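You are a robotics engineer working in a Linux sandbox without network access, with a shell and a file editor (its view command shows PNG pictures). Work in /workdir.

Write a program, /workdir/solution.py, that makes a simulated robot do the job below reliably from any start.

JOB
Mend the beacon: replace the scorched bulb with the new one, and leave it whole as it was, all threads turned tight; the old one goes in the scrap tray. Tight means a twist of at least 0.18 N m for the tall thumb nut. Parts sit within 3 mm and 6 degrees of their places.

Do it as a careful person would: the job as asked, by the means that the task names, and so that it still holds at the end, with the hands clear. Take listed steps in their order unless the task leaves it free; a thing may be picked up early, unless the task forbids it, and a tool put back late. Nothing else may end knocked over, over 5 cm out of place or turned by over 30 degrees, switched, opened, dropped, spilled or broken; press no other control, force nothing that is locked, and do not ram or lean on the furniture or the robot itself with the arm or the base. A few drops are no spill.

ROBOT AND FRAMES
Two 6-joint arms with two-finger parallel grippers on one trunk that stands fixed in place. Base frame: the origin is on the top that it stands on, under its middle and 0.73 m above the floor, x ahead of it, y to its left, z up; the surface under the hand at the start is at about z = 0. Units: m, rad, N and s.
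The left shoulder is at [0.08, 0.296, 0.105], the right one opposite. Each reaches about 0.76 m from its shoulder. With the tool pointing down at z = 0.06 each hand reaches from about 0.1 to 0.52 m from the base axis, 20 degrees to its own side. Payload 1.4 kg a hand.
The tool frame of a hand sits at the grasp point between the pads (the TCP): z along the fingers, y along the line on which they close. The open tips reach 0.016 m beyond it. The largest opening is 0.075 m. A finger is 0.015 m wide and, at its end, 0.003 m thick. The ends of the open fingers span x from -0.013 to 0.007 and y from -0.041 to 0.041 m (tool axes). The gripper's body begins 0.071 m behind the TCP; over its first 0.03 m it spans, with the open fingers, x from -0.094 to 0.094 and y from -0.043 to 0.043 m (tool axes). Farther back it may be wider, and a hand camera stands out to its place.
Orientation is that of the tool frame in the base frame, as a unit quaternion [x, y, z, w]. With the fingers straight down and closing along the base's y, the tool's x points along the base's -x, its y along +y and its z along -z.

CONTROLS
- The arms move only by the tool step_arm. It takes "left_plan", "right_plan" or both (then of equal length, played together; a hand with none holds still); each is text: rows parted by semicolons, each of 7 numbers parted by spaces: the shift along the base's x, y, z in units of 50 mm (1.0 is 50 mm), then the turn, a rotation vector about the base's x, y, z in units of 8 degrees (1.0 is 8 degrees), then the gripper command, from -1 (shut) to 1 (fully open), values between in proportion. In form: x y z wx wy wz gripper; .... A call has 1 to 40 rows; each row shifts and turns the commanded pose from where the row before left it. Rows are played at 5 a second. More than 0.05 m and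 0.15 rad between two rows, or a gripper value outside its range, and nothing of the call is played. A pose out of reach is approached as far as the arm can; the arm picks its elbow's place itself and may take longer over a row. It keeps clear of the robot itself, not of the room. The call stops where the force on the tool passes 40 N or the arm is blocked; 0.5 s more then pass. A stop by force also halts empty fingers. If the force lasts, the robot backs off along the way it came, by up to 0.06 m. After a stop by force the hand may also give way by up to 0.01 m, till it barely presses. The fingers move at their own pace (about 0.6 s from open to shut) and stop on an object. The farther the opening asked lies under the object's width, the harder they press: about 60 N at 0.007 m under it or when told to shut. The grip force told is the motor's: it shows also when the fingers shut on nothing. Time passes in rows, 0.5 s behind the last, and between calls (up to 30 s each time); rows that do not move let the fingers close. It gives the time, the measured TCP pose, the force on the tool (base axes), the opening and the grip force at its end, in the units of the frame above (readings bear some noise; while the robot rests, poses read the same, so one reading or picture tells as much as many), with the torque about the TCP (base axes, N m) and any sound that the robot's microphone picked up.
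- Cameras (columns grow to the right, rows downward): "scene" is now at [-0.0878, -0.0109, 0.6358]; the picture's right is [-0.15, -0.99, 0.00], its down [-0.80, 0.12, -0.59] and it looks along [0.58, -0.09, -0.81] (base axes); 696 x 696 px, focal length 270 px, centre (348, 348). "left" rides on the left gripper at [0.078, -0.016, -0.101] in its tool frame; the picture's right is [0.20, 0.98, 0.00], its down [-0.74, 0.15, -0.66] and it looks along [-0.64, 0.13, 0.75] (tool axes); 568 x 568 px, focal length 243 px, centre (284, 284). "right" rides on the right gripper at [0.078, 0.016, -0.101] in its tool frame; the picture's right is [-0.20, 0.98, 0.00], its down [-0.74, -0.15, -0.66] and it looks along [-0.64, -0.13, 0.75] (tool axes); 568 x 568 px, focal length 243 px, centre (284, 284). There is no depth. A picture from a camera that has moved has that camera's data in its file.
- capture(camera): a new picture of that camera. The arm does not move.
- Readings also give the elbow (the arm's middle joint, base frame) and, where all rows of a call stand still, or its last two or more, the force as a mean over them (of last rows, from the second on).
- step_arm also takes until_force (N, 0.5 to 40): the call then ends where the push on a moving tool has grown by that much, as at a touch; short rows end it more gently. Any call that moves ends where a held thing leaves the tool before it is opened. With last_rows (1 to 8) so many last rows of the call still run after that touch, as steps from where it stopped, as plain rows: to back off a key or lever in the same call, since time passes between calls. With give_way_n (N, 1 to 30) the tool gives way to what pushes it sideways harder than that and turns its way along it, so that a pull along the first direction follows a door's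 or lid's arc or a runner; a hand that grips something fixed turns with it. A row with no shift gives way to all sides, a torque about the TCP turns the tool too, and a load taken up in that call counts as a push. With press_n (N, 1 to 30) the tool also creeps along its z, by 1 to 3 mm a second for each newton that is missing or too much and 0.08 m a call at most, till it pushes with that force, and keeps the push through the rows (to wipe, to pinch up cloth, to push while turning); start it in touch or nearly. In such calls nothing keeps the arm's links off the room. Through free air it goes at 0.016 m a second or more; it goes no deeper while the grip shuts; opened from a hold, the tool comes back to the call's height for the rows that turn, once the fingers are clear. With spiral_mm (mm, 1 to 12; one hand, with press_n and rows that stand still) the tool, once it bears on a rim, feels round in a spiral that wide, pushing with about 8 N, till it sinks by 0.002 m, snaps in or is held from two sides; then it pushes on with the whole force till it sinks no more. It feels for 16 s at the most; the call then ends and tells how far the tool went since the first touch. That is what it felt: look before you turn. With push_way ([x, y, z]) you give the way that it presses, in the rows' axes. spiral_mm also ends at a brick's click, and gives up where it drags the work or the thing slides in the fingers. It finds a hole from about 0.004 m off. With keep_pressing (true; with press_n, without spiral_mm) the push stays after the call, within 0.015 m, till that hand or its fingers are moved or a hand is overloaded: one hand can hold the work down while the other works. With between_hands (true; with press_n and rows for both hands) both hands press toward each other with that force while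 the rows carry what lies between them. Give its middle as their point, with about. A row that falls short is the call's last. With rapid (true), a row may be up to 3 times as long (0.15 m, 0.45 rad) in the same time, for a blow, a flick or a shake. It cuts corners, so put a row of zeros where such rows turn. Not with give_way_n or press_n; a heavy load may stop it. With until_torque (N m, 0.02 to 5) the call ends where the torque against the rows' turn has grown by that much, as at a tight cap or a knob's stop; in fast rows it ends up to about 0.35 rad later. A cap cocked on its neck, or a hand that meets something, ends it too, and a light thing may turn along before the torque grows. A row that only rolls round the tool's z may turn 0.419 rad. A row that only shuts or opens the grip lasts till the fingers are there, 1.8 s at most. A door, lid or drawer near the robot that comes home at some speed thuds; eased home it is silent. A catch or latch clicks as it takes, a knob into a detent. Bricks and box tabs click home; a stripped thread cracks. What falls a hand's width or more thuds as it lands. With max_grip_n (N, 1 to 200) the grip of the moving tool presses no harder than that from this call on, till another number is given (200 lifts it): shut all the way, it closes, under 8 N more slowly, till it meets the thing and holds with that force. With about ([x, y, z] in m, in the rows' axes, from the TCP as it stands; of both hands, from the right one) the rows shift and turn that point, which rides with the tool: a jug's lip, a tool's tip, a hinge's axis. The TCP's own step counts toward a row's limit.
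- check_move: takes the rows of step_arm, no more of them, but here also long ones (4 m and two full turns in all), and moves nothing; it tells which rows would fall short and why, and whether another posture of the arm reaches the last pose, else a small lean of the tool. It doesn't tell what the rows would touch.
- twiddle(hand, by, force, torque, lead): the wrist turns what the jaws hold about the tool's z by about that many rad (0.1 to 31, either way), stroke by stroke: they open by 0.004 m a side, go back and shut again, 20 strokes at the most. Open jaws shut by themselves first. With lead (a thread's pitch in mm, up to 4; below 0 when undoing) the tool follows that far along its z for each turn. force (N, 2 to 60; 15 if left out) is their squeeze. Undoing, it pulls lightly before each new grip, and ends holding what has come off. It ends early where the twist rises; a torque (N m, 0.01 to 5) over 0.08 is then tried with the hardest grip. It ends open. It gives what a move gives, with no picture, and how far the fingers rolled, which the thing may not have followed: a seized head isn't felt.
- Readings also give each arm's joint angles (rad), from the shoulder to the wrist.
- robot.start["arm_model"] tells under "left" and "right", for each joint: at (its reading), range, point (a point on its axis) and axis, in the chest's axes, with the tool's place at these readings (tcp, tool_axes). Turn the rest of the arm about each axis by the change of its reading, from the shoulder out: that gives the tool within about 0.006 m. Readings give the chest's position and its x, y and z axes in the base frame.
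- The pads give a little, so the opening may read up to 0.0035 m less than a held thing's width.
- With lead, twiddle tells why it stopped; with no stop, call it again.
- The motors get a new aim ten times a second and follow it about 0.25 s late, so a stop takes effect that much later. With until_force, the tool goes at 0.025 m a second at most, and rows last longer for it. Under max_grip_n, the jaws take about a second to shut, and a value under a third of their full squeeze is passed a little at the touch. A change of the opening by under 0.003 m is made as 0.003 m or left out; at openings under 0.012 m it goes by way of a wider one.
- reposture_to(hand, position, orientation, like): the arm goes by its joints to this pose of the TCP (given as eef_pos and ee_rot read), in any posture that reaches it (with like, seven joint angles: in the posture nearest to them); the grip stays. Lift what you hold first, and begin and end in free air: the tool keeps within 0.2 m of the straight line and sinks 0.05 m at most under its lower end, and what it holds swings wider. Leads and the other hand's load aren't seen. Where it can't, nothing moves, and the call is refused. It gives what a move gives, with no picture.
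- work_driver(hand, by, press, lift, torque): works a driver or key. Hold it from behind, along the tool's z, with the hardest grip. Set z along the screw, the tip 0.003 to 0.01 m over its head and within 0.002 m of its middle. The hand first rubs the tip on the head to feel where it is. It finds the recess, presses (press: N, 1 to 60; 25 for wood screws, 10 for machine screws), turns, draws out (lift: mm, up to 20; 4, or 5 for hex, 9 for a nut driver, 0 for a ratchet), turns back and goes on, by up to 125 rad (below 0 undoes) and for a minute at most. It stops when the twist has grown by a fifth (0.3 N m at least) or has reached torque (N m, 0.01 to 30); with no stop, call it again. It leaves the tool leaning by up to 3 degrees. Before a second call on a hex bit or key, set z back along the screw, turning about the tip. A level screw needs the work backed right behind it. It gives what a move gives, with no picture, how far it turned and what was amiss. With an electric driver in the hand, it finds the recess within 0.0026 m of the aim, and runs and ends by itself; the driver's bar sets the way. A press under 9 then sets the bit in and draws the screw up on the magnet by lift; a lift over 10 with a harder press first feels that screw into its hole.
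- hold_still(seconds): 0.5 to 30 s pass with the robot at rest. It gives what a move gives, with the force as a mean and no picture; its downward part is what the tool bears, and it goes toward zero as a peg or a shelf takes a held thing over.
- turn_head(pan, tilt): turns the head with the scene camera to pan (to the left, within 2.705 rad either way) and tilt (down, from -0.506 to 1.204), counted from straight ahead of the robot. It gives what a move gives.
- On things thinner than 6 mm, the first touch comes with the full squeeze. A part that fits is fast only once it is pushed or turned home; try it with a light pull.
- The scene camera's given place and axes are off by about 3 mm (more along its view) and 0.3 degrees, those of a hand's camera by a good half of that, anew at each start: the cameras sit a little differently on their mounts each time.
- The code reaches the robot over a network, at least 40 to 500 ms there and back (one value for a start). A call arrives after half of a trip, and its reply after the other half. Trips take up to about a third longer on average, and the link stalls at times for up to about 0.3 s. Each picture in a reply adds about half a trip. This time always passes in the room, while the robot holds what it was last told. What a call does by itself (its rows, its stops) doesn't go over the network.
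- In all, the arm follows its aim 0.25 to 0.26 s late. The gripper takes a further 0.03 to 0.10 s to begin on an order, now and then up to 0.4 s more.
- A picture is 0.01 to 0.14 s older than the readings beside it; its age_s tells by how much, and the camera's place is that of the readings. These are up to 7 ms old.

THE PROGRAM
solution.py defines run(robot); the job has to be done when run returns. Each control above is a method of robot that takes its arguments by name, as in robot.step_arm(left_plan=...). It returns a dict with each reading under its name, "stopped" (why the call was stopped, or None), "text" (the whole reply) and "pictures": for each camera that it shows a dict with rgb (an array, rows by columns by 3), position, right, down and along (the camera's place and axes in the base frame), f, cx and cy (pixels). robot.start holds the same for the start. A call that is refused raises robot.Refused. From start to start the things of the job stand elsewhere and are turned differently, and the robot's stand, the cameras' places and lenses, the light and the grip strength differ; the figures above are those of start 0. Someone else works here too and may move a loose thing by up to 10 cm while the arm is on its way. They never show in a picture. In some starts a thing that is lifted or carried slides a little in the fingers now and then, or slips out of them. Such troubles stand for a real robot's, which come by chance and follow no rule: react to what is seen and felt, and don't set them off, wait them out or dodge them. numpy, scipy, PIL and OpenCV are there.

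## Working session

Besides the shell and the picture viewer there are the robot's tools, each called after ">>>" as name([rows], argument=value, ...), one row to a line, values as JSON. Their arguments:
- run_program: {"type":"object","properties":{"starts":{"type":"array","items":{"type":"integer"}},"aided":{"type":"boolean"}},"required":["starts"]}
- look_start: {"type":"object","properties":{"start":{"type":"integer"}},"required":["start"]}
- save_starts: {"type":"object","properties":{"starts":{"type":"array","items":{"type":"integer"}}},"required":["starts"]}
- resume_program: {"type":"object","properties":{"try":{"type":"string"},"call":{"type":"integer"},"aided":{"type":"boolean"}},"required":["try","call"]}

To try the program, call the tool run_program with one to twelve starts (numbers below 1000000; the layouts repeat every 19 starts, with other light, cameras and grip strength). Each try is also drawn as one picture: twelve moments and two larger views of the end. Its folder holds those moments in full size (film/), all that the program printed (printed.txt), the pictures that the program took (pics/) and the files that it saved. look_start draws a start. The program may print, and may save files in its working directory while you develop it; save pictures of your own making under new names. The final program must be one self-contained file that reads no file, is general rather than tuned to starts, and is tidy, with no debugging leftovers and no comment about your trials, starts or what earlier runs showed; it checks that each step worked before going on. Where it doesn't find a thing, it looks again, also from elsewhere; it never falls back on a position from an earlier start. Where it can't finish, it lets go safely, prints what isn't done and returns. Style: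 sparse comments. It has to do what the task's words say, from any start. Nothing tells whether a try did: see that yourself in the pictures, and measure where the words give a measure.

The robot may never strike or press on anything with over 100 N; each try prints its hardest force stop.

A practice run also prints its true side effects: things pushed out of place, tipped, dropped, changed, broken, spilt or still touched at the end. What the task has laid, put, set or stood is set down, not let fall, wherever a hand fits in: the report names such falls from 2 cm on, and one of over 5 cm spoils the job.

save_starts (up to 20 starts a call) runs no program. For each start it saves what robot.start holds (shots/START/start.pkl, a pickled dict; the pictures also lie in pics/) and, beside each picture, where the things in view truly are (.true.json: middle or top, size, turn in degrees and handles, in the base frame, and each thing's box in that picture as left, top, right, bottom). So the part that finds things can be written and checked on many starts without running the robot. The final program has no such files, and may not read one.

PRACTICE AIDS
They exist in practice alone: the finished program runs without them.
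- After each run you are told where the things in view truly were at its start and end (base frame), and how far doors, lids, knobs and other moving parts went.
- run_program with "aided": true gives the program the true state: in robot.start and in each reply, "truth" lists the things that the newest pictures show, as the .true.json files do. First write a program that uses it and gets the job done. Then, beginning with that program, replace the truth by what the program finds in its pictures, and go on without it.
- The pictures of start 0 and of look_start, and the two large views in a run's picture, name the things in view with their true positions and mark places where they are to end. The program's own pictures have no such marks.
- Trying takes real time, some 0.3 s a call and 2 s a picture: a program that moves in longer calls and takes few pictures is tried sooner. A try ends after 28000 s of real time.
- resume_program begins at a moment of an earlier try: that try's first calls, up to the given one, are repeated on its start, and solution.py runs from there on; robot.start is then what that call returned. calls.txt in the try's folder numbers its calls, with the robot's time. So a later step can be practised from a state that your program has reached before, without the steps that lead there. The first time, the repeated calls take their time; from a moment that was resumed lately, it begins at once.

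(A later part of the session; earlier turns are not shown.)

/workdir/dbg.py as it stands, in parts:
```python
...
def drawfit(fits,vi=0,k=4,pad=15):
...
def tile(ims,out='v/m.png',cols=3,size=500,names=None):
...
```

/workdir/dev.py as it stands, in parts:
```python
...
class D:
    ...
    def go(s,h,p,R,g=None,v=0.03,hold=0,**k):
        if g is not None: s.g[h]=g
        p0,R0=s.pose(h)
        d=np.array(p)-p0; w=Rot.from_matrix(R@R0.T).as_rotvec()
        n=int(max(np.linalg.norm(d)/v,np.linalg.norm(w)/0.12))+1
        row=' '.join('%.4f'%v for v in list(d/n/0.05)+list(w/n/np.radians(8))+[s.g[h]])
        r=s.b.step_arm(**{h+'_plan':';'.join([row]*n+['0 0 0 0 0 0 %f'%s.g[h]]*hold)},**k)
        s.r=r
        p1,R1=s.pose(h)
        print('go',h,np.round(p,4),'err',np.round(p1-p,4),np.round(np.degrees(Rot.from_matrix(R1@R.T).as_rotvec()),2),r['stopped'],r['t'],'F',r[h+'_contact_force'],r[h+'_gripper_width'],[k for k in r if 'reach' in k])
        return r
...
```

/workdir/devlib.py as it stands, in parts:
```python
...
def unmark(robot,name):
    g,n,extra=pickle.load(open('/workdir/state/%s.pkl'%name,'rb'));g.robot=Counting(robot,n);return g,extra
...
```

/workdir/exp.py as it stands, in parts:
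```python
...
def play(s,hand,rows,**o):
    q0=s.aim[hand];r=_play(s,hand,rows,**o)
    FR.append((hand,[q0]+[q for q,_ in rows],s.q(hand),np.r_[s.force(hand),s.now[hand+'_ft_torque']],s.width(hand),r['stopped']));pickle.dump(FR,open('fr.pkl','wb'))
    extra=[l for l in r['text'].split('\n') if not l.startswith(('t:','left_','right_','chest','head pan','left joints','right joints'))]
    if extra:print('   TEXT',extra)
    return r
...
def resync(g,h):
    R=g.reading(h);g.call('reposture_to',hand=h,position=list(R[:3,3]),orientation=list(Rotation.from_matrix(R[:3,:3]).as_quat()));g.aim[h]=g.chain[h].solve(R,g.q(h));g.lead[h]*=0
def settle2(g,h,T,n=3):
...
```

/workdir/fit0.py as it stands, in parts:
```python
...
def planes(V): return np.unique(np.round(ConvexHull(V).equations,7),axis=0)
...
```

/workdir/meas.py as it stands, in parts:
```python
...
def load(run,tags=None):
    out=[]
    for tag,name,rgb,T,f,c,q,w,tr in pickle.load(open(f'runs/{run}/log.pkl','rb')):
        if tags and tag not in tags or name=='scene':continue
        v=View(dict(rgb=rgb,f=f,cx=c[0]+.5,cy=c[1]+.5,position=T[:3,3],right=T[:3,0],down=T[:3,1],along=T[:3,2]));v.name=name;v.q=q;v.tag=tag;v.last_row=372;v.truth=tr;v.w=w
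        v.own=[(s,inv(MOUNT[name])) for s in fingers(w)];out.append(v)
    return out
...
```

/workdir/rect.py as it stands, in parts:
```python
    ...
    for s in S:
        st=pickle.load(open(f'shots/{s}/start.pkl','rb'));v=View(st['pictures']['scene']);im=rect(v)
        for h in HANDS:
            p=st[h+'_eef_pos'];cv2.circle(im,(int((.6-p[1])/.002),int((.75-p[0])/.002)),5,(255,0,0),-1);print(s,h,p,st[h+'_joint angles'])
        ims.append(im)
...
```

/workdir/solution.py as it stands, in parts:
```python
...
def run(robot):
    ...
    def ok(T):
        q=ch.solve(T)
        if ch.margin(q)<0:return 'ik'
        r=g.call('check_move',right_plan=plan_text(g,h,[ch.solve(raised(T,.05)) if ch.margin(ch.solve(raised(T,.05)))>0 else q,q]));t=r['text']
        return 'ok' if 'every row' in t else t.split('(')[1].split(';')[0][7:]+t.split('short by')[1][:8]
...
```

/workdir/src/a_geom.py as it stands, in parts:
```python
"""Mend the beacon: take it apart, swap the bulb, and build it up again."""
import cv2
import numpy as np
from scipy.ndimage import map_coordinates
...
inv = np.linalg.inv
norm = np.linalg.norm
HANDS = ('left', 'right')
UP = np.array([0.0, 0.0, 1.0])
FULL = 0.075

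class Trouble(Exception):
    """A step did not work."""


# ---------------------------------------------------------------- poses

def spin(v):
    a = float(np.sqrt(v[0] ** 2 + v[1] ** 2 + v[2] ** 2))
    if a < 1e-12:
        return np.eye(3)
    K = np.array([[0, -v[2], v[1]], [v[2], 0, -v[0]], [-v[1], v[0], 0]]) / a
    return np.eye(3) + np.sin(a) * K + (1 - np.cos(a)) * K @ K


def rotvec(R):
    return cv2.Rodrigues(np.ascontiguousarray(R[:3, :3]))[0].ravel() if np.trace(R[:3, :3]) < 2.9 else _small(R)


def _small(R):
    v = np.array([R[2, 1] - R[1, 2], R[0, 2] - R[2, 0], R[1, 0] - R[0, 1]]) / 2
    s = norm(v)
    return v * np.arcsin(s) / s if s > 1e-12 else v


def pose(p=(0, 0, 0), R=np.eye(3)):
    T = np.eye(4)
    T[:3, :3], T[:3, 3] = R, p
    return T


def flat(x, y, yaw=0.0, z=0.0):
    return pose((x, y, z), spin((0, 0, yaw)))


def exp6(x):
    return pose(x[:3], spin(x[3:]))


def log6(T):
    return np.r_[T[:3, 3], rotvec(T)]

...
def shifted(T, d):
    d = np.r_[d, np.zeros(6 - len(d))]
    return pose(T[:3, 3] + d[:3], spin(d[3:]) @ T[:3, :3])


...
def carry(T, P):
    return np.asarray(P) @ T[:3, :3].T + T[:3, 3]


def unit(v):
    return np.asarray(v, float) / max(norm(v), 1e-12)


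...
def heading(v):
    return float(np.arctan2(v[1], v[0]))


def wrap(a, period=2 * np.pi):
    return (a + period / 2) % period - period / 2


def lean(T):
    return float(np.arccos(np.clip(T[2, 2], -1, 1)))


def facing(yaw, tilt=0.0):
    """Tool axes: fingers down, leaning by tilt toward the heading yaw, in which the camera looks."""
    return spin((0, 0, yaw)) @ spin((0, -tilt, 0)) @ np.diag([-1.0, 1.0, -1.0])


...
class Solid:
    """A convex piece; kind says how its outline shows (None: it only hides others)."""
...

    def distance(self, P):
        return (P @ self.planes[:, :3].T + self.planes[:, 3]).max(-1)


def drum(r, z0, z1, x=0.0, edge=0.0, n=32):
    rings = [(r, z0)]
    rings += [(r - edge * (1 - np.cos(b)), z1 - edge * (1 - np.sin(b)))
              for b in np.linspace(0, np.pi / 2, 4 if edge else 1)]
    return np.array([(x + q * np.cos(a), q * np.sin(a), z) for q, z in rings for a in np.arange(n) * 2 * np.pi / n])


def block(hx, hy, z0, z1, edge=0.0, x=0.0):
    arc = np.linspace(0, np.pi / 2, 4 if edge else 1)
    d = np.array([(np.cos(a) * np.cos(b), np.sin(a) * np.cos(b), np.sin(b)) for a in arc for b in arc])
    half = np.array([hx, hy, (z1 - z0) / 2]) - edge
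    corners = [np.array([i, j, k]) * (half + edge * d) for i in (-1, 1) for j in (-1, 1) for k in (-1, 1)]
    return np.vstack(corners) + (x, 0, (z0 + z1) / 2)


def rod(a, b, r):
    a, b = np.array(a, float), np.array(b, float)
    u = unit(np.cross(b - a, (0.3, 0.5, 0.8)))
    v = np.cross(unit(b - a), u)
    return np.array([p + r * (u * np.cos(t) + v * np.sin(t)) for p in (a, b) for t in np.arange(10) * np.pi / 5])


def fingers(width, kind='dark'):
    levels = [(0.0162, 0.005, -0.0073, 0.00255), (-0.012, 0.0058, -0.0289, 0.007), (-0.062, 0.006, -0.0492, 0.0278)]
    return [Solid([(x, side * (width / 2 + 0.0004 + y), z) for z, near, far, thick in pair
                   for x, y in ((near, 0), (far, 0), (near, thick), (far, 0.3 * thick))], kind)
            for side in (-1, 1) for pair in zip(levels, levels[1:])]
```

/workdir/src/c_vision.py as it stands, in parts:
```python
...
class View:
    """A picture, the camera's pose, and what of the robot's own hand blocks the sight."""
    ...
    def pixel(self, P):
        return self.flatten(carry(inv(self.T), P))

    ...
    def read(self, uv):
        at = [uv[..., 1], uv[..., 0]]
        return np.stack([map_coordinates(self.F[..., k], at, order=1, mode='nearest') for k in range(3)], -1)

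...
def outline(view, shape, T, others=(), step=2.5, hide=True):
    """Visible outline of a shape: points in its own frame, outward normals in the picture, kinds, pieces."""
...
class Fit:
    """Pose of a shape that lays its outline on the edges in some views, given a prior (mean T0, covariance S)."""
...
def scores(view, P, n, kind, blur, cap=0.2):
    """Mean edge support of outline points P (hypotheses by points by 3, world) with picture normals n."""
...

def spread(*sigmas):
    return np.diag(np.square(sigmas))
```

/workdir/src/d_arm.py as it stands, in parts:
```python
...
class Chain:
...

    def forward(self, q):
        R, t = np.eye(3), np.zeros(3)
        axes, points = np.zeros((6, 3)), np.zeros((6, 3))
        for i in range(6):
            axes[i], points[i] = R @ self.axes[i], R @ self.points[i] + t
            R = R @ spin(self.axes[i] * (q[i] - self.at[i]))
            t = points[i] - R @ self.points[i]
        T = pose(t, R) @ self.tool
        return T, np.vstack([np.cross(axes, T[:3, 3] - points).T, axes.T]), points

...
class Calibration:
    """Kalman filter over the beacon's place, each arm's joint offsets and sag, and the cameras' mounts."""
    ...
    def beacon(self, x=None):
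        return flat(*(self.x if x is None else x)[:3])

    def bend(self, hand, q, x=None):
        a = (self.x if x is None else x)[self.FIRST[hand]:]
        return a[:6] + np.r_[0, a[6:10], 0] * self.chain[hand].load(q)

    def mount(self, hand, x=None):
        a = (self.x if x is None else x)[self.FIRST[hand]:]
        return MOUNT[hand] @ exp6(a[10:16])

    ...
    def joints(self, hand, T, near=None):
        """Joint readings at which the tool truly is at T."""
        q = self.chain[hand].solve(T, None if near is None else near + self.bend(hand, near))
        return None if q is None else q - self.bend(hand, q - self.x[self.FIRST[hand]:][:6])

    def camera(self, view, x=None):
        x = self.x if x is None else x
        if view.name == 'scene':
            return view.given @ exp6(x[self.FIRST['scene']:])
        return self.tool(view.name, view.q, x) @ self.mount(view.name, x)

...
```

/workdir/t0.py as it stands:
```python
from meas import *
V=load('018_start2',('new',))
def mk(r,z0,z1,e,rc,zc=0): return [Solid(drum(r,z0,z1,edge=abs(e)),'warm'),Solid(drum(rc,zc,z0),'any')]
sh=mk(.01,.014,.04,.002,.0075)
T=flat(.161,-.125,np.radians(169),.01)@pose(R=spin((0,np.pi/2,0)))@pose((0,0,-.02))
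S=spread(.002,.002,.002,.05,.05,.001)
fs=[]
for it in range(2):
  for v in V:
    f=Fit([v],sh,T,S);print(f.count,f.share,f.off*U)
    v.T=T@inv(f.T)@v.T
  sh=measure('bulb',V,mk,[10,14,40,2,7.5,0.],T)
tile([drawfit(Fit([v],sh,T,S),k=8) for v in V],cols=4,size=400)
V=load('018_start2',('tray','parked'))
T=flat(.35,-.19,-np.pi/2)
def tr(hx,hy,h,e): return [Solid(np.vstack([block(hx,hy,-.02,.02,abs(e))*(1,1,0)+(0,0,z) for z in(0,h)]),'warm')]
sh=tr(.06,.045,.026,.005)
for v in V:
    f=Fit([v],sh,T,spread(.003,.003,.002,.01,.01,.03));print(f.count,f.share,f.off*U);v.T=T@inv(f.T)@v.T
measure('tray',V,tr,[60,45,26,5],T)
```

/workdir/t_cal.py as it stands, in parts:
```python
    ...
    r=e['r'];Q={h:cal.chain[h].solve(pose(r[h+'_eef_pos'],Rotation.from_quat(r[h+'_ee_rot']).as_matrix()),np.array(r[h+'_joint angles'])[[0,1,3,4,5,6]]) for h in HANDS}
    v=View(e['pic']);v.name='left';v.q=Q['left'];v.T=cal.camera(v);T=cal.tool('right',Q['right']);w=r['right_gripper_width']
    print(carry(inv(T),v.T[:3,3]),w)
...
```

View /workdir/v/m.png

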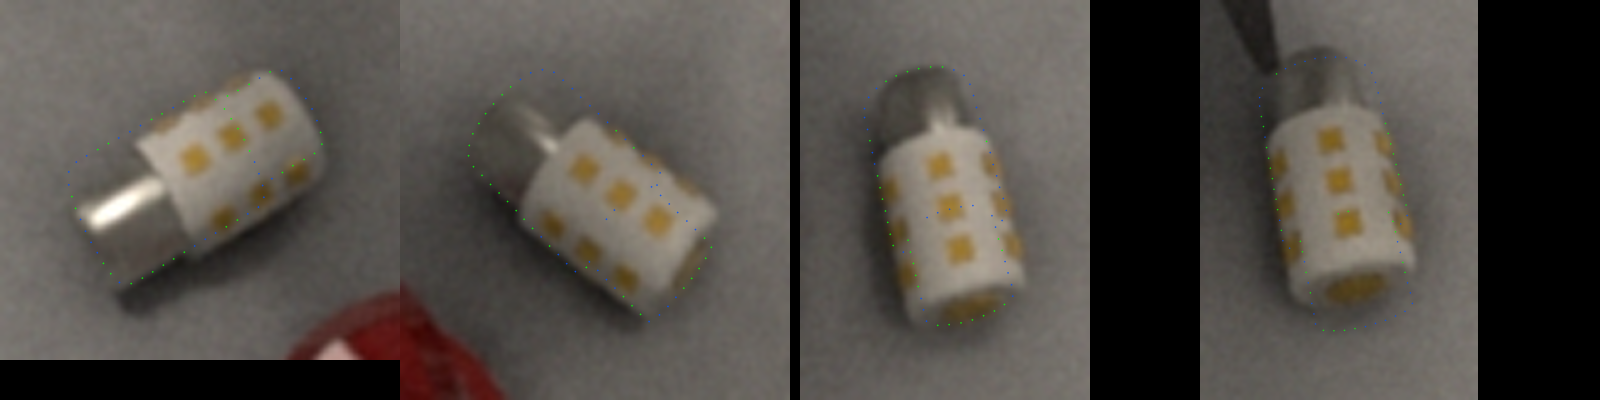

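```bash
cd /workdir && python - <<'E'
s=open('src/c_vision.py').read()
s=s.replace('''def spread(*sigmas):''','''def hunt(view, shape, guesses, span, step, blur=1.3, others=()):
    """Slide each guessed pose over the table, up to span either way: (edge support, pose), the best first."""
    line = np.arange(-int(span / step), int(span / step) + 1) * step
    grid = np.array([(x, y, 0) for x in line for y in line])
    found = []
    for T in guesses:
        P, n, kind, _ = outline(view, shape, T, others, step=2.5, hide=False)
        k = slice(0, None, 1 + len(P) // 160)
        s = scores(view, carry(T, P[k]) + grid[:, None], n[k], kind[k], blur)
        found.append((s.max(), shifted(T, grid[s.argmax()])))
    return sorted(found, key=lambda f: -f[0])


def spread(*sigmas):''')
open('src/c_vision.py','w').write(s)
s=open('t0.py').read()
s=s.replace("'warm'),Solid(drum(rc","'light'),Solid(drum(rc").replace("f=Fit([v],sh,T,S);","h=hunt(v,sh,[T],.012,.0007);print(h[0][0],gap(T,h[0][1])*U);f=Fit([v],sh,h[0][1],S,reaches=(3,2,2));")
s=s.replace("tile([drawfit(Fit([v],sh,T,S),k=8) for v in V],cols=4,size=400)","ims=[drawfit(Fit([v],sh,T,S,reaches=(2,)),k=8) for v in V]")
s+="tile(ims+[drawfit(Fit([v],sh,T,S*1e-6,reaches=(2,))) for v in V],cols=4,size=400)"
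open('t0.py','w').write(s)
E
python t0.py
```

```text
0.6209325565237547 [0.7 0.7 0.  0.  0.  0. ]
24 0.3582089552238806 [-0.32 -0.91  0.57 -3.61  1.39  0.  ]
0.6451373474408518 [ 9.8 -0.7  0.   0.   0.   0. ]
36 0.5625 [ 0.16  0.27 -0.61 -0.15 -0.49 -0.  ]
0.6765273361494669 [ 9.8 -1.4  0.   0.   0.   0. ]
26 0.37681159420289856 [ 0.41  0.21  0.01  0.44 -0.18 -0.  ]
0.6450066499578097 [ 9.1 -1.4  0.   0.   0.   0. ]
39 0.5 [-0.47 -0.57 -0.24 -0.19 -0.99 -0.  ]
bulb [10.02 14.01 40.05  2.17  7.22 -0.09] -0.39851208271691285
0.5862997095786241 [11.9 -3.5  0.   0.   0.   0. ]
36 0.5625 [ 0.8   1.05 -0.61  2.7  -1.29  0.  ]
0.646551567314957 [-1.4  0.7  0.   0.   0.   0. ]
36 0.5714285714285714 [ 0.15  0.4  -1.52  0.02 -0.29 -0.  ]
0.689419655519456 [-2.1  0.   0.   0.   0.   0. ]
30 0.45454545454545453 [ 0.88 -0.29 -1.49  0.38  0.63 -0.  ]
0.6492483472325096 [-1.4 -0.7  0.   0.   0.   0. ]
37 0.5068493150684932 [ 0.24 -0.96 -1.11  0.02 -0.17 -0.  ]
bulb [ 9.9  14.   40.02  1.79  3.22  7.  ] -0.538947443394291
77 0.7403846153846154 [ 1.66 -1.92 -0.81  0.13 -0.31 -0.35]
113 0.8188405797101449 [ 3.53  1.84 -8.45  0.23 -0.97 -0.32]
126 0.875 [ 3.13  0.64 -7.69  0.03 -1.22 -0.33]
tray [60.02 45.26 25.82  5.55] -0.4853594892261917
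```

View /workdir/v/m.png

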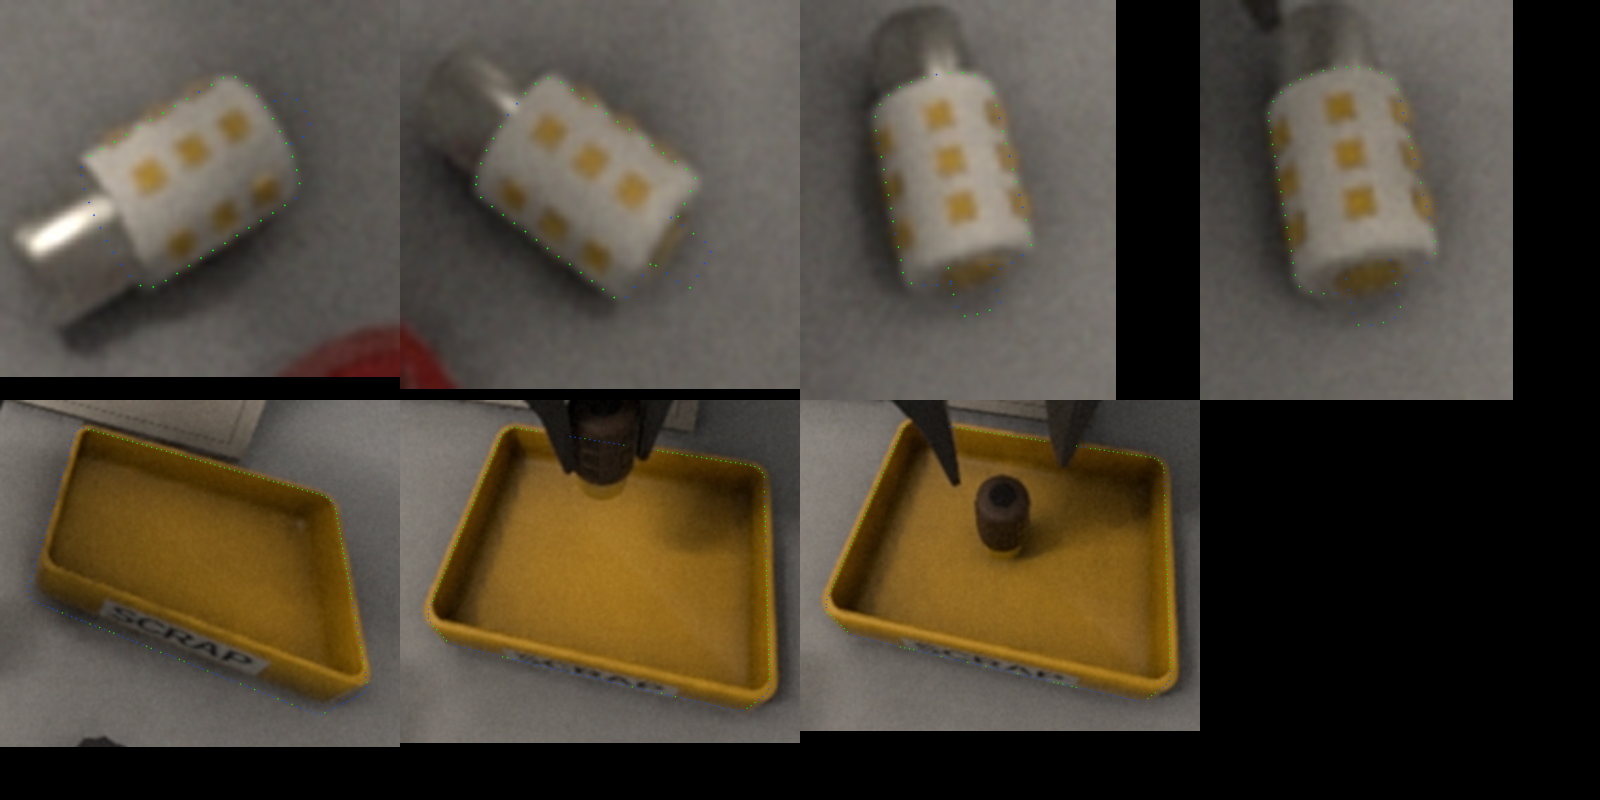

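```bash
cd /workdir && cat > t1.py <<'E'
from meas import *
g,_=unmark(type('R',(),dict(start=0,Refused=0)),'l');B=g.cal.beacon();print(B[:3,3]*1e3,heading(B[:3,0])*57.3)
V=load('018_start2',('new','parked','tray'))
S0=spread(*[1e-7]*6)
bulb=[Solid(drum(.01,.014,.04,edge=.002),'light'),Solid(drum(.0075,0,.014),'any')]
Tb=flat(.161,-.125,np.radians(169),.01)@pose(R=spin((0,np.pi/2,0)))@pose((0,0,-.02))
tray=[Solid(block(.06,.045,0,.026),'warm')]
ims=[]
for v in V:
    print(np.degrees(v.q))
    im=cv2.resize(v.rgb,None,fx=2,fy=2,interpolation=cv2.INTER_CUBIC)
    for sh,T in((BASE,B),(NUT,flat(.241,-.169)),(LENS,flat(.146,-.181)),(bulb,Tb),(tray,flat(.35,-.19,np.pi/2))):
        P=outline(v,sh,T)[0]
        for u in v.pixel(carry(T,P)): cv2.circle(im,tuple(((u+.5)*2).astype(int)),1,(0,255,0),-1)
    ims.append(im[:760][::-1,::-1])
tile([ims[i] for i in(0,2,3,5)],cols=2,size=900)
E
python t1.py
```

```text
[239.9   10.33   0.  ] -90.03116115911413
[42.43  9.46 92.61 71.16 90.87 11.47]
[21.56 16.79 91.27 70.35 90.22  2.67]
[21.34 17.73 93.33 67.94 90.21  2.45]
[ 61.13  -3.98 112.36  70.47  89.93   5.19]
[ 71.14  -9.07 116.73  70.8   89.93 -50.55]
[ 73.41 -15.62 122.03  72.1   89.92 -88.06]
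[ 73.66 -15.6  130.76  63.1   89.97 -90.58]
```

View /workdir/v/m.png

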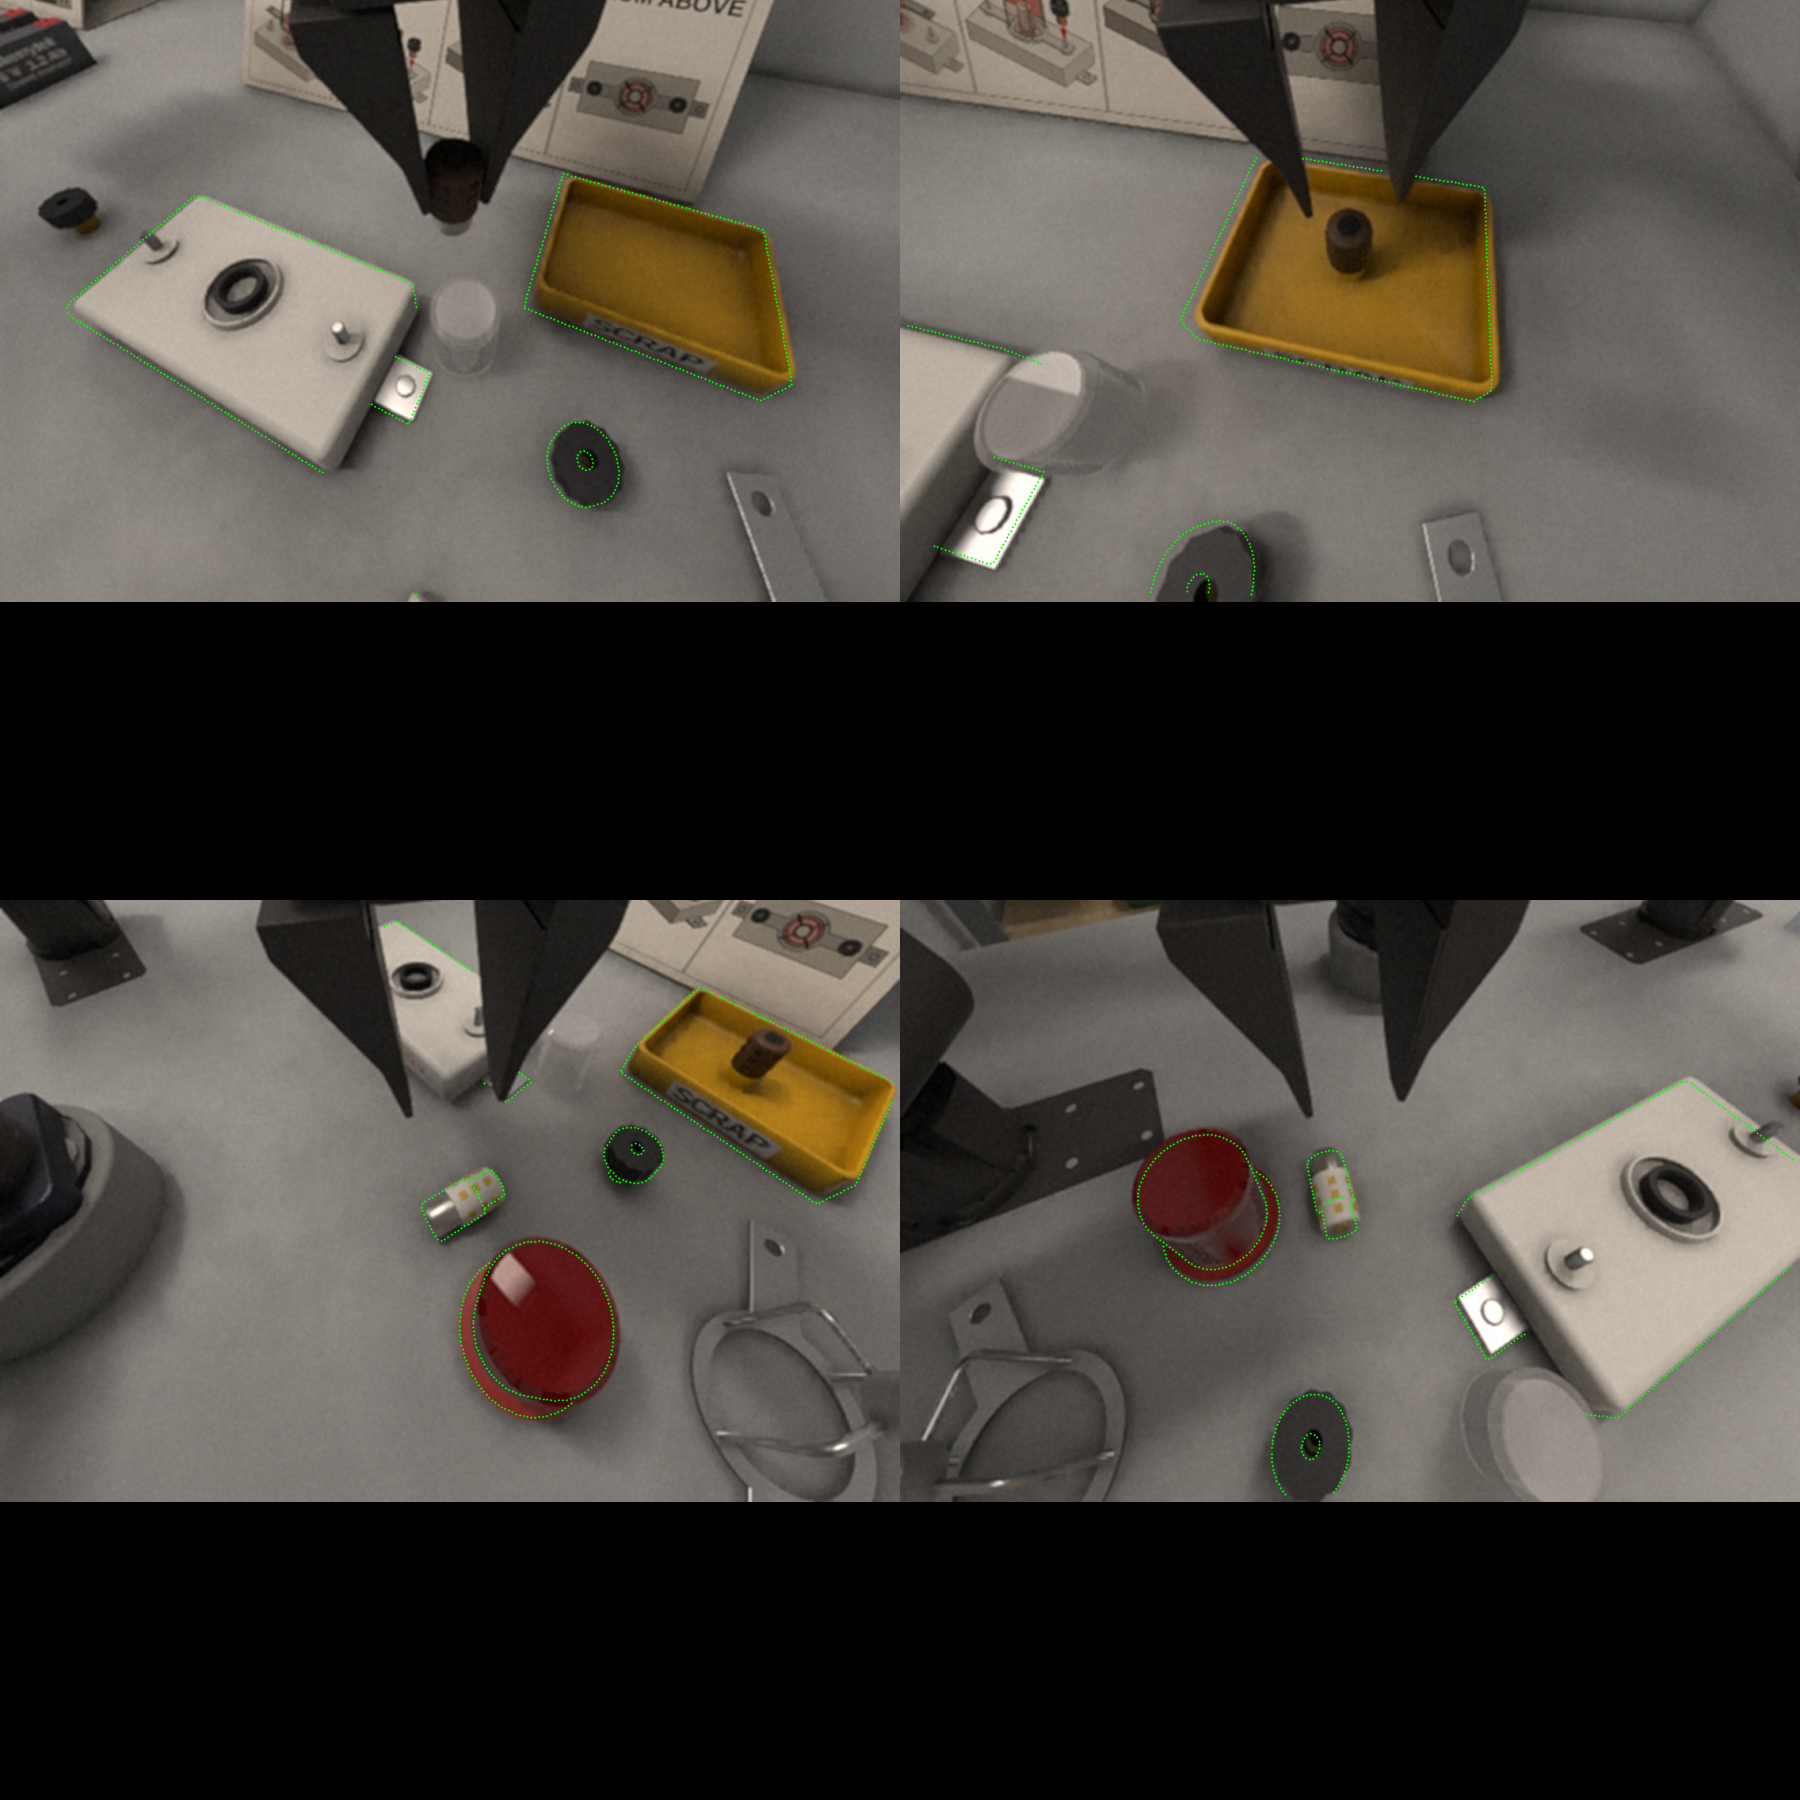

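```bash
cd /workdir && cp -r src src_old && python - <<'E'
s=open('src/a_geom.py').read()
a=s.index('class Trouble');b=s.index('def unit(v)')
s=s[:a]+'''class Trouble(Exception):
    """The job cannot go on."""


class Setback(Exception):
    """A step did not work and is worth another try."""


# ---------------------------------------------------------------- poses

def spin(v):
    v = np.array(v, float)
    return Rotation.from_rotvec(v.reshape(-1, 3)).as_matrix().reshape(v.shape + (3,))


def rotvec(R):
    return Rotation.from_matrix(R[..., :3, :3].reshape(-1, 3, 3)).as_rotvec().reshape(R.shape[:-2] + (3,))


def pose(p=(0, 0, 0), R=np.eye(3)):
    T = np.zeros(np.broadcast_shapes(np.shape(p)[:-1], R.shape[:-2]) + (4, 4))
    T[..., :3, :3], T[..., :3, 3], T[..., 3, 3] = R, p, 1
    return T


def about(axis, angle):
    return pose(R=spin(np.multiply.outer(angle, np.eye(3)['xyz'.index(axis)])))


def flat(x, y, yaw=0.0, z=0.0):
    return pose((x, y, z)) @ about('z', yaw)


def exp6(x):
    return pose(x[:3], spin(x[3:]))


def log6(T):
    return np.r_[T[:3, 3], rotvec(T)]


def gap(A, B):
    """Shift and turn, in the world's axes, that lead from pose A to pose B."""
    turn = rotvec(B[..., :3, :3] @ A[..., :3, :3].swapaxes(-1, -2))
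    return np.concatenate([B[..., :3, 3] - A[..., :3, 3], turn], -1)


def shifted(T, d):
    d = np.asarray(d, float)
    return pose(T[..., :3, 3] + d[..., :3], spin(d[..., 3:]) @ T[..., :3, :3] if d.shape[-1] > 3 else T[..., :3, :3])


def raised(T, dz):
    return shifted(T, np.multiply.outer(dz, UP))


def carry(T, P):
    return np.asarray(P) @ T[..., :3, :3].swapaxes(-1, -2) + (T[:3, 3] if T.ndim == 2 else T[..., None, :3, 3])


'''+s[b:]
s=s.replace("    return float(np.arctan2(v[1], v[0]))","    return np.arctan2(v[..., 1], v[..., 0])")
s=s.replace("    return float(np.arccos(np.clip(T[2, 2], -1, 1)))","    return np.arccos(np.clip(T[..., 2, 2], -1, 1))")
s=s.replace("    return spin((0, 0, yaw)) @ spin((0, -tilt, 0)) @ np.diag([-1.0, 1.0, -1.0])",
'''    return about('z', yaw) @ about('y', -np.asarray(tilt)) @ np.diag([-1.0, 1.0, -1.0, 1.0])


def grid(*axes):
    return [a.ravel() for a in np.meshgrid(*axes, indexing='ij')]


def doubt(T, frame, *sigmas):
    """Covariance of pose T, in its own frame, from spreads of shift and turn given in another frame."""
    M = inv(T) @ frame
    R = M[:3, :3]
    A = np.block([[R, np.cross(M[:3, 3], R.T).T], [np.zeros((3, 3)), R]]) * sigmas
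    return A @ A.T''')
s=s.replace('''
    def distance(self, P):
        return (P @ self.planes[:, :3].T + self.planes[:, 3]).max(-1)
''','''

class Lump:
    """A box with its upright edges rounded by r: the rough bulk of a thing that the arms keep clear of."""

    def __init__(self, r, z0, z1, hx=0.0, hy=0.0, x=0.0, y=0.0):
        self.r, self.half, self.T = r, np.array([hx, hy, (z1 - z0) / 2]), pose((x, y, (z0 + z1) / 2))

    def at(self, T):
        lump = copy.copy(self)
        lump.T = T @ self.T
        return lump

    def distance(self, P):
        def corner(a, b):
            return np.sqrt(np.maximum(a, 0) ** 2 + np.maximum(b, 0) ** 2) + np.minimum(np.maximum(a, b), 0)
        d = np.abs((P - self.T[:3, 3]) @ self.T[:3, :3]) - self.half
        return corner(corner(d[..., 0], d[..., 1]) - self.r, d[..., 2])

    def dots(self):
        a, k = grid((np.arange(8) + 0.5) * np.pi / 4, (-1, 0, 1))
        way = np.c_[np.cos(a), np.sin(a), 0 * a]
        return carry(self.T, (np.sign(way) + np.outer(k, UP)) * self.half + self.r * way)
''')
s=s.replace('import cv2\nimport numpy','import copy\n\nimport cv2\nimport numpy')
open('src/a_geom.py','w').write(s)

s=open('src/d_arm.py').read()
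a=s.index('    def forward(self, q):');b=s.index('MOUNT = ')
s=s[:a].rstrip()+'''
        self.ahead = heading(self.tool[:2, 3] - self.foot)
        self.cross = [np.cross(np.eye(3), axis) for axis in self.axes]

    def forward(self, q):
        """Tool pose, Jacobian and a point on each joint's axis; q may hold many postures."""
        R, t = np.eye(3), np.zeros(3)
        axes, points = np.zeros(q.shape + (3,)), np.zeros(q.shape + (3,))
        for i, K in enumerate(self.cross):
            axes[..., i, :], points[..., i, :] = R @ self.axes[i], R @ self.points[i] + t
            a = (q[..., i] - self.at[i])[..., None, None]
            R = R @ (np.eye(3) + np.sin(a) * K + (1 - np.cos(a)) * (K @ K))
            t = points[..., i, :] - R @ self.points[i]
        T = pose(t, R) @ self.tool
        J = np.concatenate([np.cross(axes, T[..., None, :3, 3] - points), axes], -1)
        return T, J.swapaxes(-1, -2), points

    def solve(self, T, near=None):
        """Joint angles for tool poses T; NaN where there are none."""
        shape, T = T.shape[:-2] + (6,), T.reshape(-1, 4, 4)
        q = np.zeros((len(T), 6)) + ((0, 0.2, 1.7, 1.0, 1.57, 0) if near is None else near)
        if near is None:
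            out = heading(T[:, :2, 3] - 0.15 * T[:, :2, 2] - self.foot)
            q[:, 0] = self.at[0] + wrap(out - self.ahead) * self.axes[0, 2]
            q[:, 5] = wrap(heading(np.cross(T[:, :3, 1], UP)) - out) * np.sign(self.axes[5, 2])
        k = np.arange(len(T))
        for _ in range(20):
            now, J, _ = self.forward(q[k])
            e = gap(now, T[k])
            off = np.abs(e).max(1) > 2e-5
            k, J, e = k[off], J[off], e[off]
            if not len(k):
                break
            d = np.linalg.solve(J.swapaxes(1, 2) @ J + 1e-5 * np.eye(6), J.swapaxes(1, 2) @ e[..., None])[..., 0]
            q[k] += d / np.maximum(1, 2 * np.abs(d).max(1, keepdims=True))
        q[k] = np.nan
        return q.reshape(shape)

    def margin(self, q):
        return np.nan_to_num(np.minimum(q - self.range[:, 0], self.range[:, 1] - q).min(-1), nan=-1)

    def load(self, q):
        """Rough gravity torques on the joints."""
        T, J, points = self.forward(q)
        p = np.moveaxis(points, -2, 0)
        masses = [((p[1] + p[2]) / 2, 12, 2), ((p[2] + p[3]) / 2, 9, 3), (p[4], 4, 4),
                  ((p[5] + T[..., :3, 3]) / 2, 8, 6)]
        moments = sum(np.cross(at[..., None, :] - points, -weight * UP) * (np.arange(6) < joints)[:, None]
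                      for at, weight, joints in masses)
        return (moments * J[..., 3:, :].swapaxes(-1, -2)).sum(-1)


'''+s[b:]
s=s.replace('''        return None if q is None else q - self.bend(hand, q - self.x[self.FIRST[hand]:][:6])''','''        return q - self.bend(hand, q - self.x[self.FIRST[hand]:][:6])''')
open('src/d_arm.py','w').write(s)
E
cat > src/b_parts.py <<'E'
# ---------------------------------------------------------------- the things of the job

STUD, PITCH, THREAD = 0.064, 0.001, 0.006
WIRES = [(0.029 * np.cos(a), 0.029 * np.sin(a)) for a in np.radians([45, 135, 225, 315])]

BASE = ([Solid(block(0.083, 0.043, -0.01, 0.028, 0.0048), 'warm'), Solid(block(0.1044, 0.0118, 0, 0.002), 'any'),
         Solid(drum(0.02, 0.028, 0.033), 'any'), Solid(drum(0.012, 0.033, 0.038), 'dark')]
        + [Solid(drum(0.009, 0.028, 0.032, x), 'any') for x in (-STUD, STUD)]
        + [Solid(drum(0.003, 0.032, 0.046, x, n=16), 'any') for x in (-STUD, STUD)])
BASE_BULK = [Lump(0.004, 0, 0.028, 0.079, 0.039), Lump(0, 0, 0.005, 0.105, 0.012), Lump(0.02, 0.028, 0.038),
             Lump(0.004, 0.028, 0.046, x=-STUD), Lump(0.004, 0.028, 0.046, x=STUD)]

TRAY = [Solid(block(0.06, 0.045, 0, 0.026, 0.003), 'warm')]
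TRAY_FLOOR = 0.004
TRAY_BULK = ([Lump(0, 0, TRAY_FLOOR, 0.06, 0.045)]
             + [Lump(0.003, 0, 0.026, 0, 0.042, x=x) for x in (-0.057, 0.057)]
             + [Lump(0.003, 0, 0.026, 0.057, 0, y=y) for y in (-0.042, 0.042)])

EASEL = about('x', np.radians(-27))
LEAFLET = [Solid(carry(EASEL, block(0.21, 0.001, 0, 0.297)), 'warm')]
LEAFLET_BULK = [Lump(0.006, 0, 0.3, 0.21, 0.01, y=0.01).at(EASEL), Lump(0, 0, 0.1, 0.21, 0.06, y=0.13)]


def moved(shape, T, shown=True):
    solids = [copy.copy(s) for s in shape]
    for s in solids:
        normals = s.planes[:, :3] @ T[:3, :3].T
        s.V, s.middle, s.kind = carry(T, s.V), carry(T, s.middle), s.kind if shown else None
        s.planes = np.c_[normals, s.planes[:, 3] - normals @ T[:3, 3]]
    return solids


class Part:
    """A loose part: its make, its seat on the beacon, and where it is now.

    It is pinched at height pinch, depth beyond the TCP, where it is width wide. Over its seat, the tight fit
    begins at height mouth, and it is free of what it covers at height clear. It rests at the angles in leans.
    """

    def __init__(self, name, shape, bulk, seat, width, pinch, depth, force, mouth, clear, leans,
                 tilt=0.25, turned=True, threaded=False):
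        self.name, self.shape, self.bulk, self.seat = name, shape, bulk, pose(seat)
        self.width, self.pinch, self.depth, self.force, self.tilt = width, pinch, depth, force, tilt
        self.mouth, self.clear, self.leans = mouth, clear, np.radians(leans)
        self.turned, self.threaded = turned, threaded
        self.V = np.vstack([s.V for s in shape])
        self.middle = np.array([0, 0, self.V[:, 2].max() / 2])
        self.radius = norm(self.V[:, :2], axis=1).max()
        self.place, self.pose, self.untouched = 'seat', None, True
        self.hand = self.grip = None

    def laid(self, R, xy, floor=0.0):
        """Poses with the turns R that touch the floor and have the part's middle over xy."""
        middle = R[..., :3, :3] @ self.middle
        low = (R[..., 2, :3] @ self.V.T).min(-1)
        return shifted(R, np.stack(np.broadcast_arrays(*(xy - middle[..., :2]).T, floor - low), -1))

    def rests(self, xy, step=np.pi / 12, floor=0.0):
        turns = [about('z', yaw) @ about('y', a) @ about('z', np.pi / 2) for a in self.leans
                 for yaw in (np.arange(0, 2 * np.pi, step) if np.sin(a) > 0.1 else
                             [0] if self.turned else np.arange(0, np.pi, step / 2))]
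        return self.laid(np.array(turns), xy, floor)

    def settled(self, T, floor=0.0):
        """The rest that the part comes to when let go at T."""
        off = self.leans[np.abs(self.leans - lean(T)).argmin()] - lean(T)
        R = pose(R=spin(off * unit(np.cross(UP, T[:3, 2]))) @ T[:3, :3])
        return self.laid(R, self.centre(T)[:2], floor)

    def centre(self, T=None):
        return carry(self.pose if T is None else T, self.middle)

    def upright(self):
        return lean(self.pose) < 0.3

    def held_at(self, yaw, tilt):
        """Tool poses in the part's frame; from the side the fingers reach only a little past its axis."""
        depth = np.where(np.abs(tilt) < 0.8, self.depth, 0.016 - min(0.2 * self.width, 0.008))
        return pose((0, 0, self.pinch)) @ facing(yaw, tilt) @ pose(np.multiply.outer(-depth, UP))


def make_parts():
    nut = [Solid(drum(0.0128, 0.0156, 0.028), 'dark'), Solid(drum(0.0062, 0, 0.0156), 'warm'),
           Solid(drum(0.003, 0.028, 0.0284, n=16), 'dark')]
    guard = ([Solid(drum(0.009, 0.056, 0.0708, edge=0.001), 'any'), Solid(drum(0.031, 0, 0.003), 'any'),
              Solid(block(0.074, 0.0099, 0, 0.003), 'any')]
             + [Solid(rod((x, y, 0.003), (x, y, 0.056), 0.0015)) for x, y in WIRES]
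             + [Solid(rod((0, 0, 0.058), (x, y, 0.058), 0.0015)) for x, y in WIRES])
    guard_bulk = [Lump(0.002, 0, 0.0595, 0.02, 0.02), Lump(0.009, 0.056, 0.071), Lump(0, 0, 0.003, 0.074, 0.01),
                  Lump(0.031, 0, 0.003)]
    lens = [Solid(drum(0.023, 0.004, 0.0545, edge=0.0055), 'red'), Solid(drum(0.029, 0, 0.004), 'red')]
    diffuser = [Solid(drum(0.0167, 0, 0.047, edge=0.003), 'any')]

    def bulb(name, kind, force):
        shape = [Solid(drum(0.01, 0.014, 0.04, edge=0.0025), kind), Solid(drum(0.0075, 0, 0.014), 'any')]
        return Part(name, shape, [Lump(0.01, 0, 0.04)], (0, 0, 0.028), 0.02, 0.029, 0.008, force, 0.01, 0.01,
                    (0, 90, 180))

    return [Part('thumb nut', nut, [Lump(0.0128, 0, 0.028)], (x, 0, 0.035), 0.0256, 0.0218, 0.0097, 20, 0.011, 0.011,
                 (0, 67, 90, 180), tilt=0.0, threaded=True) for x in (STUD, -STUD)] + [
        Part('guard', guard, guard_bulk, (0, 0, 0.032), 0.018, 0.0665, 0.011, 30, 0.014, 0.051, (0, 99), turned=False),
        Part('lens', lens, [Lump(0.023, 0, 0.0545), Lump(0.029, 0, 0.004)], (0, 0, 0.028), 0.047, 0.036, 0.004, 15,
             0.005, 0.047, (0, 97, 180)),
        Part('diffuser', diffuser, [Lump(0.0167, 0, 0.047)], (0, 0, 0.028), 0.0334, 0.032, 0.004, 12, 0.005, 0.04,
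             (0, 90, 180)),
        bulb('scorched bulb', 'dark', 18), bulb('new bulb', 'light', 28)]


E
cat > src/e_rig.py <<'E'
ROW_UNITS = np.r_[[0.05] * 3, [np.radians(8)] * 3]
STIFFNESS = np.array([80.0, 80.0, 80.0, 10.0, 10.0, 10.0])
SHAKE = np.radians([0.5, 0.7, 0.8, -0.7, 0.5, 0.6])
FADE = np.repeat(np.linspace(1, 0, 7) * (-1) ** np.arange(7), 2)


class Rig:
    """The robot, moved and read in true poses. A row is (commanded joints, opening)."""

    def __init__(self, robot):
        self.robot, self.now, self.heard = robot, dict(robot.start), ''
        self.cal = Calibration(robot.start)
        self.chain = self.cal.chain
        self.aim = {h: self.q(h) for h in HANDS}
        self.opening = {h: FULL for h in HANDS}
        self.lead = {h: np.zeros(6) for h in HANDS}
        self.nudge = {h: np.zeros(6) for h in HANDS}

    def call(self, name, **args):
        reply = getattr(self.robot, name)(**args)
        self.now.update(reply)
        self.heard += ' '.join(line for line in reply['text'].split('\n') if line.startswith('heard'))
        return reply

    def reading(self, hand):
        return pose(self.now[hand + '_eef_pos'], Rotation.from_quat(self.now[hand + '_ee_rot']).as_matrix())

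    def q(self, hand):
        told = np.array(self.now[hand + '_joint angles'])[[0, 1, 3, 4, 5, 6]]
        q = self.chain[hand].solve(self.reading(hand), told)
        return q if np.abs(q - told).max() < 0.03 else told

    def tool(self, hand, q=None):
        return shifted(self.cal.tool(hand, self.q(hand) if q is None else q), self.nudge[hand])

    def joints(self, hand, T):
        q = self.cal.joints(hand, shifted(T, -self.nudge[hand]), self.aim[hand])
        if self.chain[hand].margin(q).min() < 0:
            raise Setback('the %s hand cannot reach that far' % hand)
        return q

    def width(self, hand):
        return self.now[hand + '_gripper_width']

    def twist(self, hand):
        return self.now[hand + '_ft_torque'][2]

    def look(self, name):
        view = View(self.call('capture', camera=name)['pictures'][name], name)
        if name == 'scene':
            view.T = self.cal.camera(view)
        else:
            view.q, view.T = self.q(name), self.tool(name) @ self.cal.mount(name)
            view.shut_out(moved(fingers(self.width(name)), inv(self.cal.mount(name))))
        return view

    def script(self, hand, rows):
        T = self.chain[hand].forward(np.array([self.aim[hand]] + [q for q, _ in rows]))[0]
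        numbers = np.c_[gap(T[:-1], T[1:]) / ROW_UNITS, np.clip([2 * w / FULL - 1 for _, w in rows], -1, 1)]
        return {hand + '_plan': ';'.join(' '.join('%.4f' % v for v in row) for row in numbers)}

    def play(self, hand, rows, may_stop=False, **options):
        for i in range(0, len(rows), 40):
            batch = rows[i:i + 40]
            reply = self.call('step_arm', **self.script(hand, batch), **options)
            self.aim[hand], self.opening[hand] = batch[-1]
            if reply['stopped']:
                self.aim[hand] = self.q(hand)
                if may_stop:
                    return True
                raise Setback('the %s hand was stopped: %s' % (hand, reply['stopped']))
        return False

    def allowed(self, hand, qs):
        """Whether the robot would go through these postures without shying from itself."""
        return 'fall short' not in self.call('check_move', **self.script(hand, [(q, self.opening[hand]) for q in qs]))['text']

    def anchor(self, hand):
        """Make the robot's command the pose that it reads now, so that the rows start from a known place."""
        T, q = self.reading(hand), self.q(hand)
        try:
            self.call('reposture_to', hand=hand, position=T[:3, 3].tolist(),
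                      orientation=Rotation.from_matrix(T[:3, :3]).as_quat().tolist(),
                      like=list(self.now[hand + '_joint angles']))
        except self.robot.Refused:
            return
        self.aim[hand], self.lead[hand] = q, np.zeros(6)

    def rows(self, hand, qs, pace=0.03, swing=0.135, start=None, opening=None):
        """Cut a way through joint readings into rows."""
        chain, way = self.chain[hand], []
        q0 = self.aim[hand] if start is None else start
        for q1 in np.array(qs) + self.lead[hand]:
            T = chain.forward(np.linspace(q0, q1, 9))[0]
            d = 8 * gap(T[:-1], T[1:])
            n = 1 + int(max(norm(d[:, :3], axis=1).max() / pace, norm(d[:, 3:], axis=1).max() / swing))
            way += list(np.linspace(q0, q1, n + 1)[1:])
            q0 = q1
        return [(q, self.opening[hand] if opening is None else opening) for q in way]

    def line(self, hand, T):
        start = self.tool(hand, self.aim[hand] - self.lead[hand])
        d = gap(start, T)
        n = 1 + int(max(norm(d[:3]) / 0.02, norm(d[3:]) / 0.13))
        return self.joints(hand, shifted(start, np.outer(np.arange(1, n + 1) / n, d)))

    def glide(self, hand, T, pace=0.02):
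        rows = self.rows(hand, self.line(hand, T), pace)
        self.play(hand, rows + rows[-1:])

    def pushing(self, hand, q, force):
        """The command that makes the soft joints push down at q with that force."""
        return q - self.chain[hand].forward(q)[1][2] * force / STIFFNESS

    def creep(self, hand, T, force=0.0, pace=0.003):
        """Go slowly to T, shaking the joints out of their friction; returns how far above T the tool stays."""
        qs = self.line(hand, T)
        rows = self.rows(hand, list(qs[:-1]) + [self.pushing(hand, qs[-1], force)], pace)
        rows += rows[-1:] * 5
        size = np.minimum(1, np.arange(len(rows))[::-1] / 2)
        self.play(hand, [(q + (-1) ** i * size[i] * SHAKE, w) for i, (q, w) in enumerate(rows)])
        return self.tool(hand)[2, 3] - T[2, 3]

    def settle(self, hand, T, within=0.0005, tries=3):
        """Come to rest exactly at T by a fading shake, leading the joints by what they still lack."""
        for gain in (1, 0.6, 0.6, 0.6)[:tries]:
            qs = self.line(hand, T)
            rows = self.rows(hand, qs, 0.01)
            self.play(hand, rows + [(rows[-1][0] + a * SHAKE, rows[-1][1]) for a in FADE])
            miss = gap(self.tool(hand), T)
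            if norm(miss[:2]) < within and abs(miss[2]) < 2.4 * within and norm(miss[3:]) < 20 * within:
                break
            self.lead[hand] = np.clip(self.lead[hand] + gain * (qs[-1] - self.q(hand)), -0.035, 0.035)

    def jaws(self, hand, opening, force=200):
        self.play(hand, [(self.aim[hand], opening)] * 2, max_grip_n=force)
        return self.width(hand)

    def relax(self, hand):
        self.play(hand, self.rows(hand, [self.q(hand)], 0.005))


E
python - <<'E'
import scipy,numpy;print(scipy.__version__,numpy.__version__)
E
grep -h "TEXT" runs/01[1-8]*/printed.txt | cut -c1-330 | sed 's/[0-9.]\+/N/g' | sort | uniq -c | sort -rn | head -20
```

```text
1.16.1 2.3.5
     39    TEXT ["right joints allow a turn about the tool's z of: [N, -N]"]
     13    TEXT ['stops so far: N, the hardest at N N']
      4    TEXT ['the right tool went since the first touch: [-N, -N, -N]']
      1    TEXT ['stopped in row N (right hand): the torque grew by the amount asked; the commanded pose is now the measured one']
      1    TEXT ['heard: snap']
      1    TEXT ['heard: pop', 'stops so far: N, the hardest at N N', 'stopped in row N (right hand): the force on the tool passed its limit at N N (the readings are from after the stop); the commanded pose is now the measured one']
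      1    TEXT ["right joints allow a turn about the tool's z of: [N, -N]", 'heard: pop']
```

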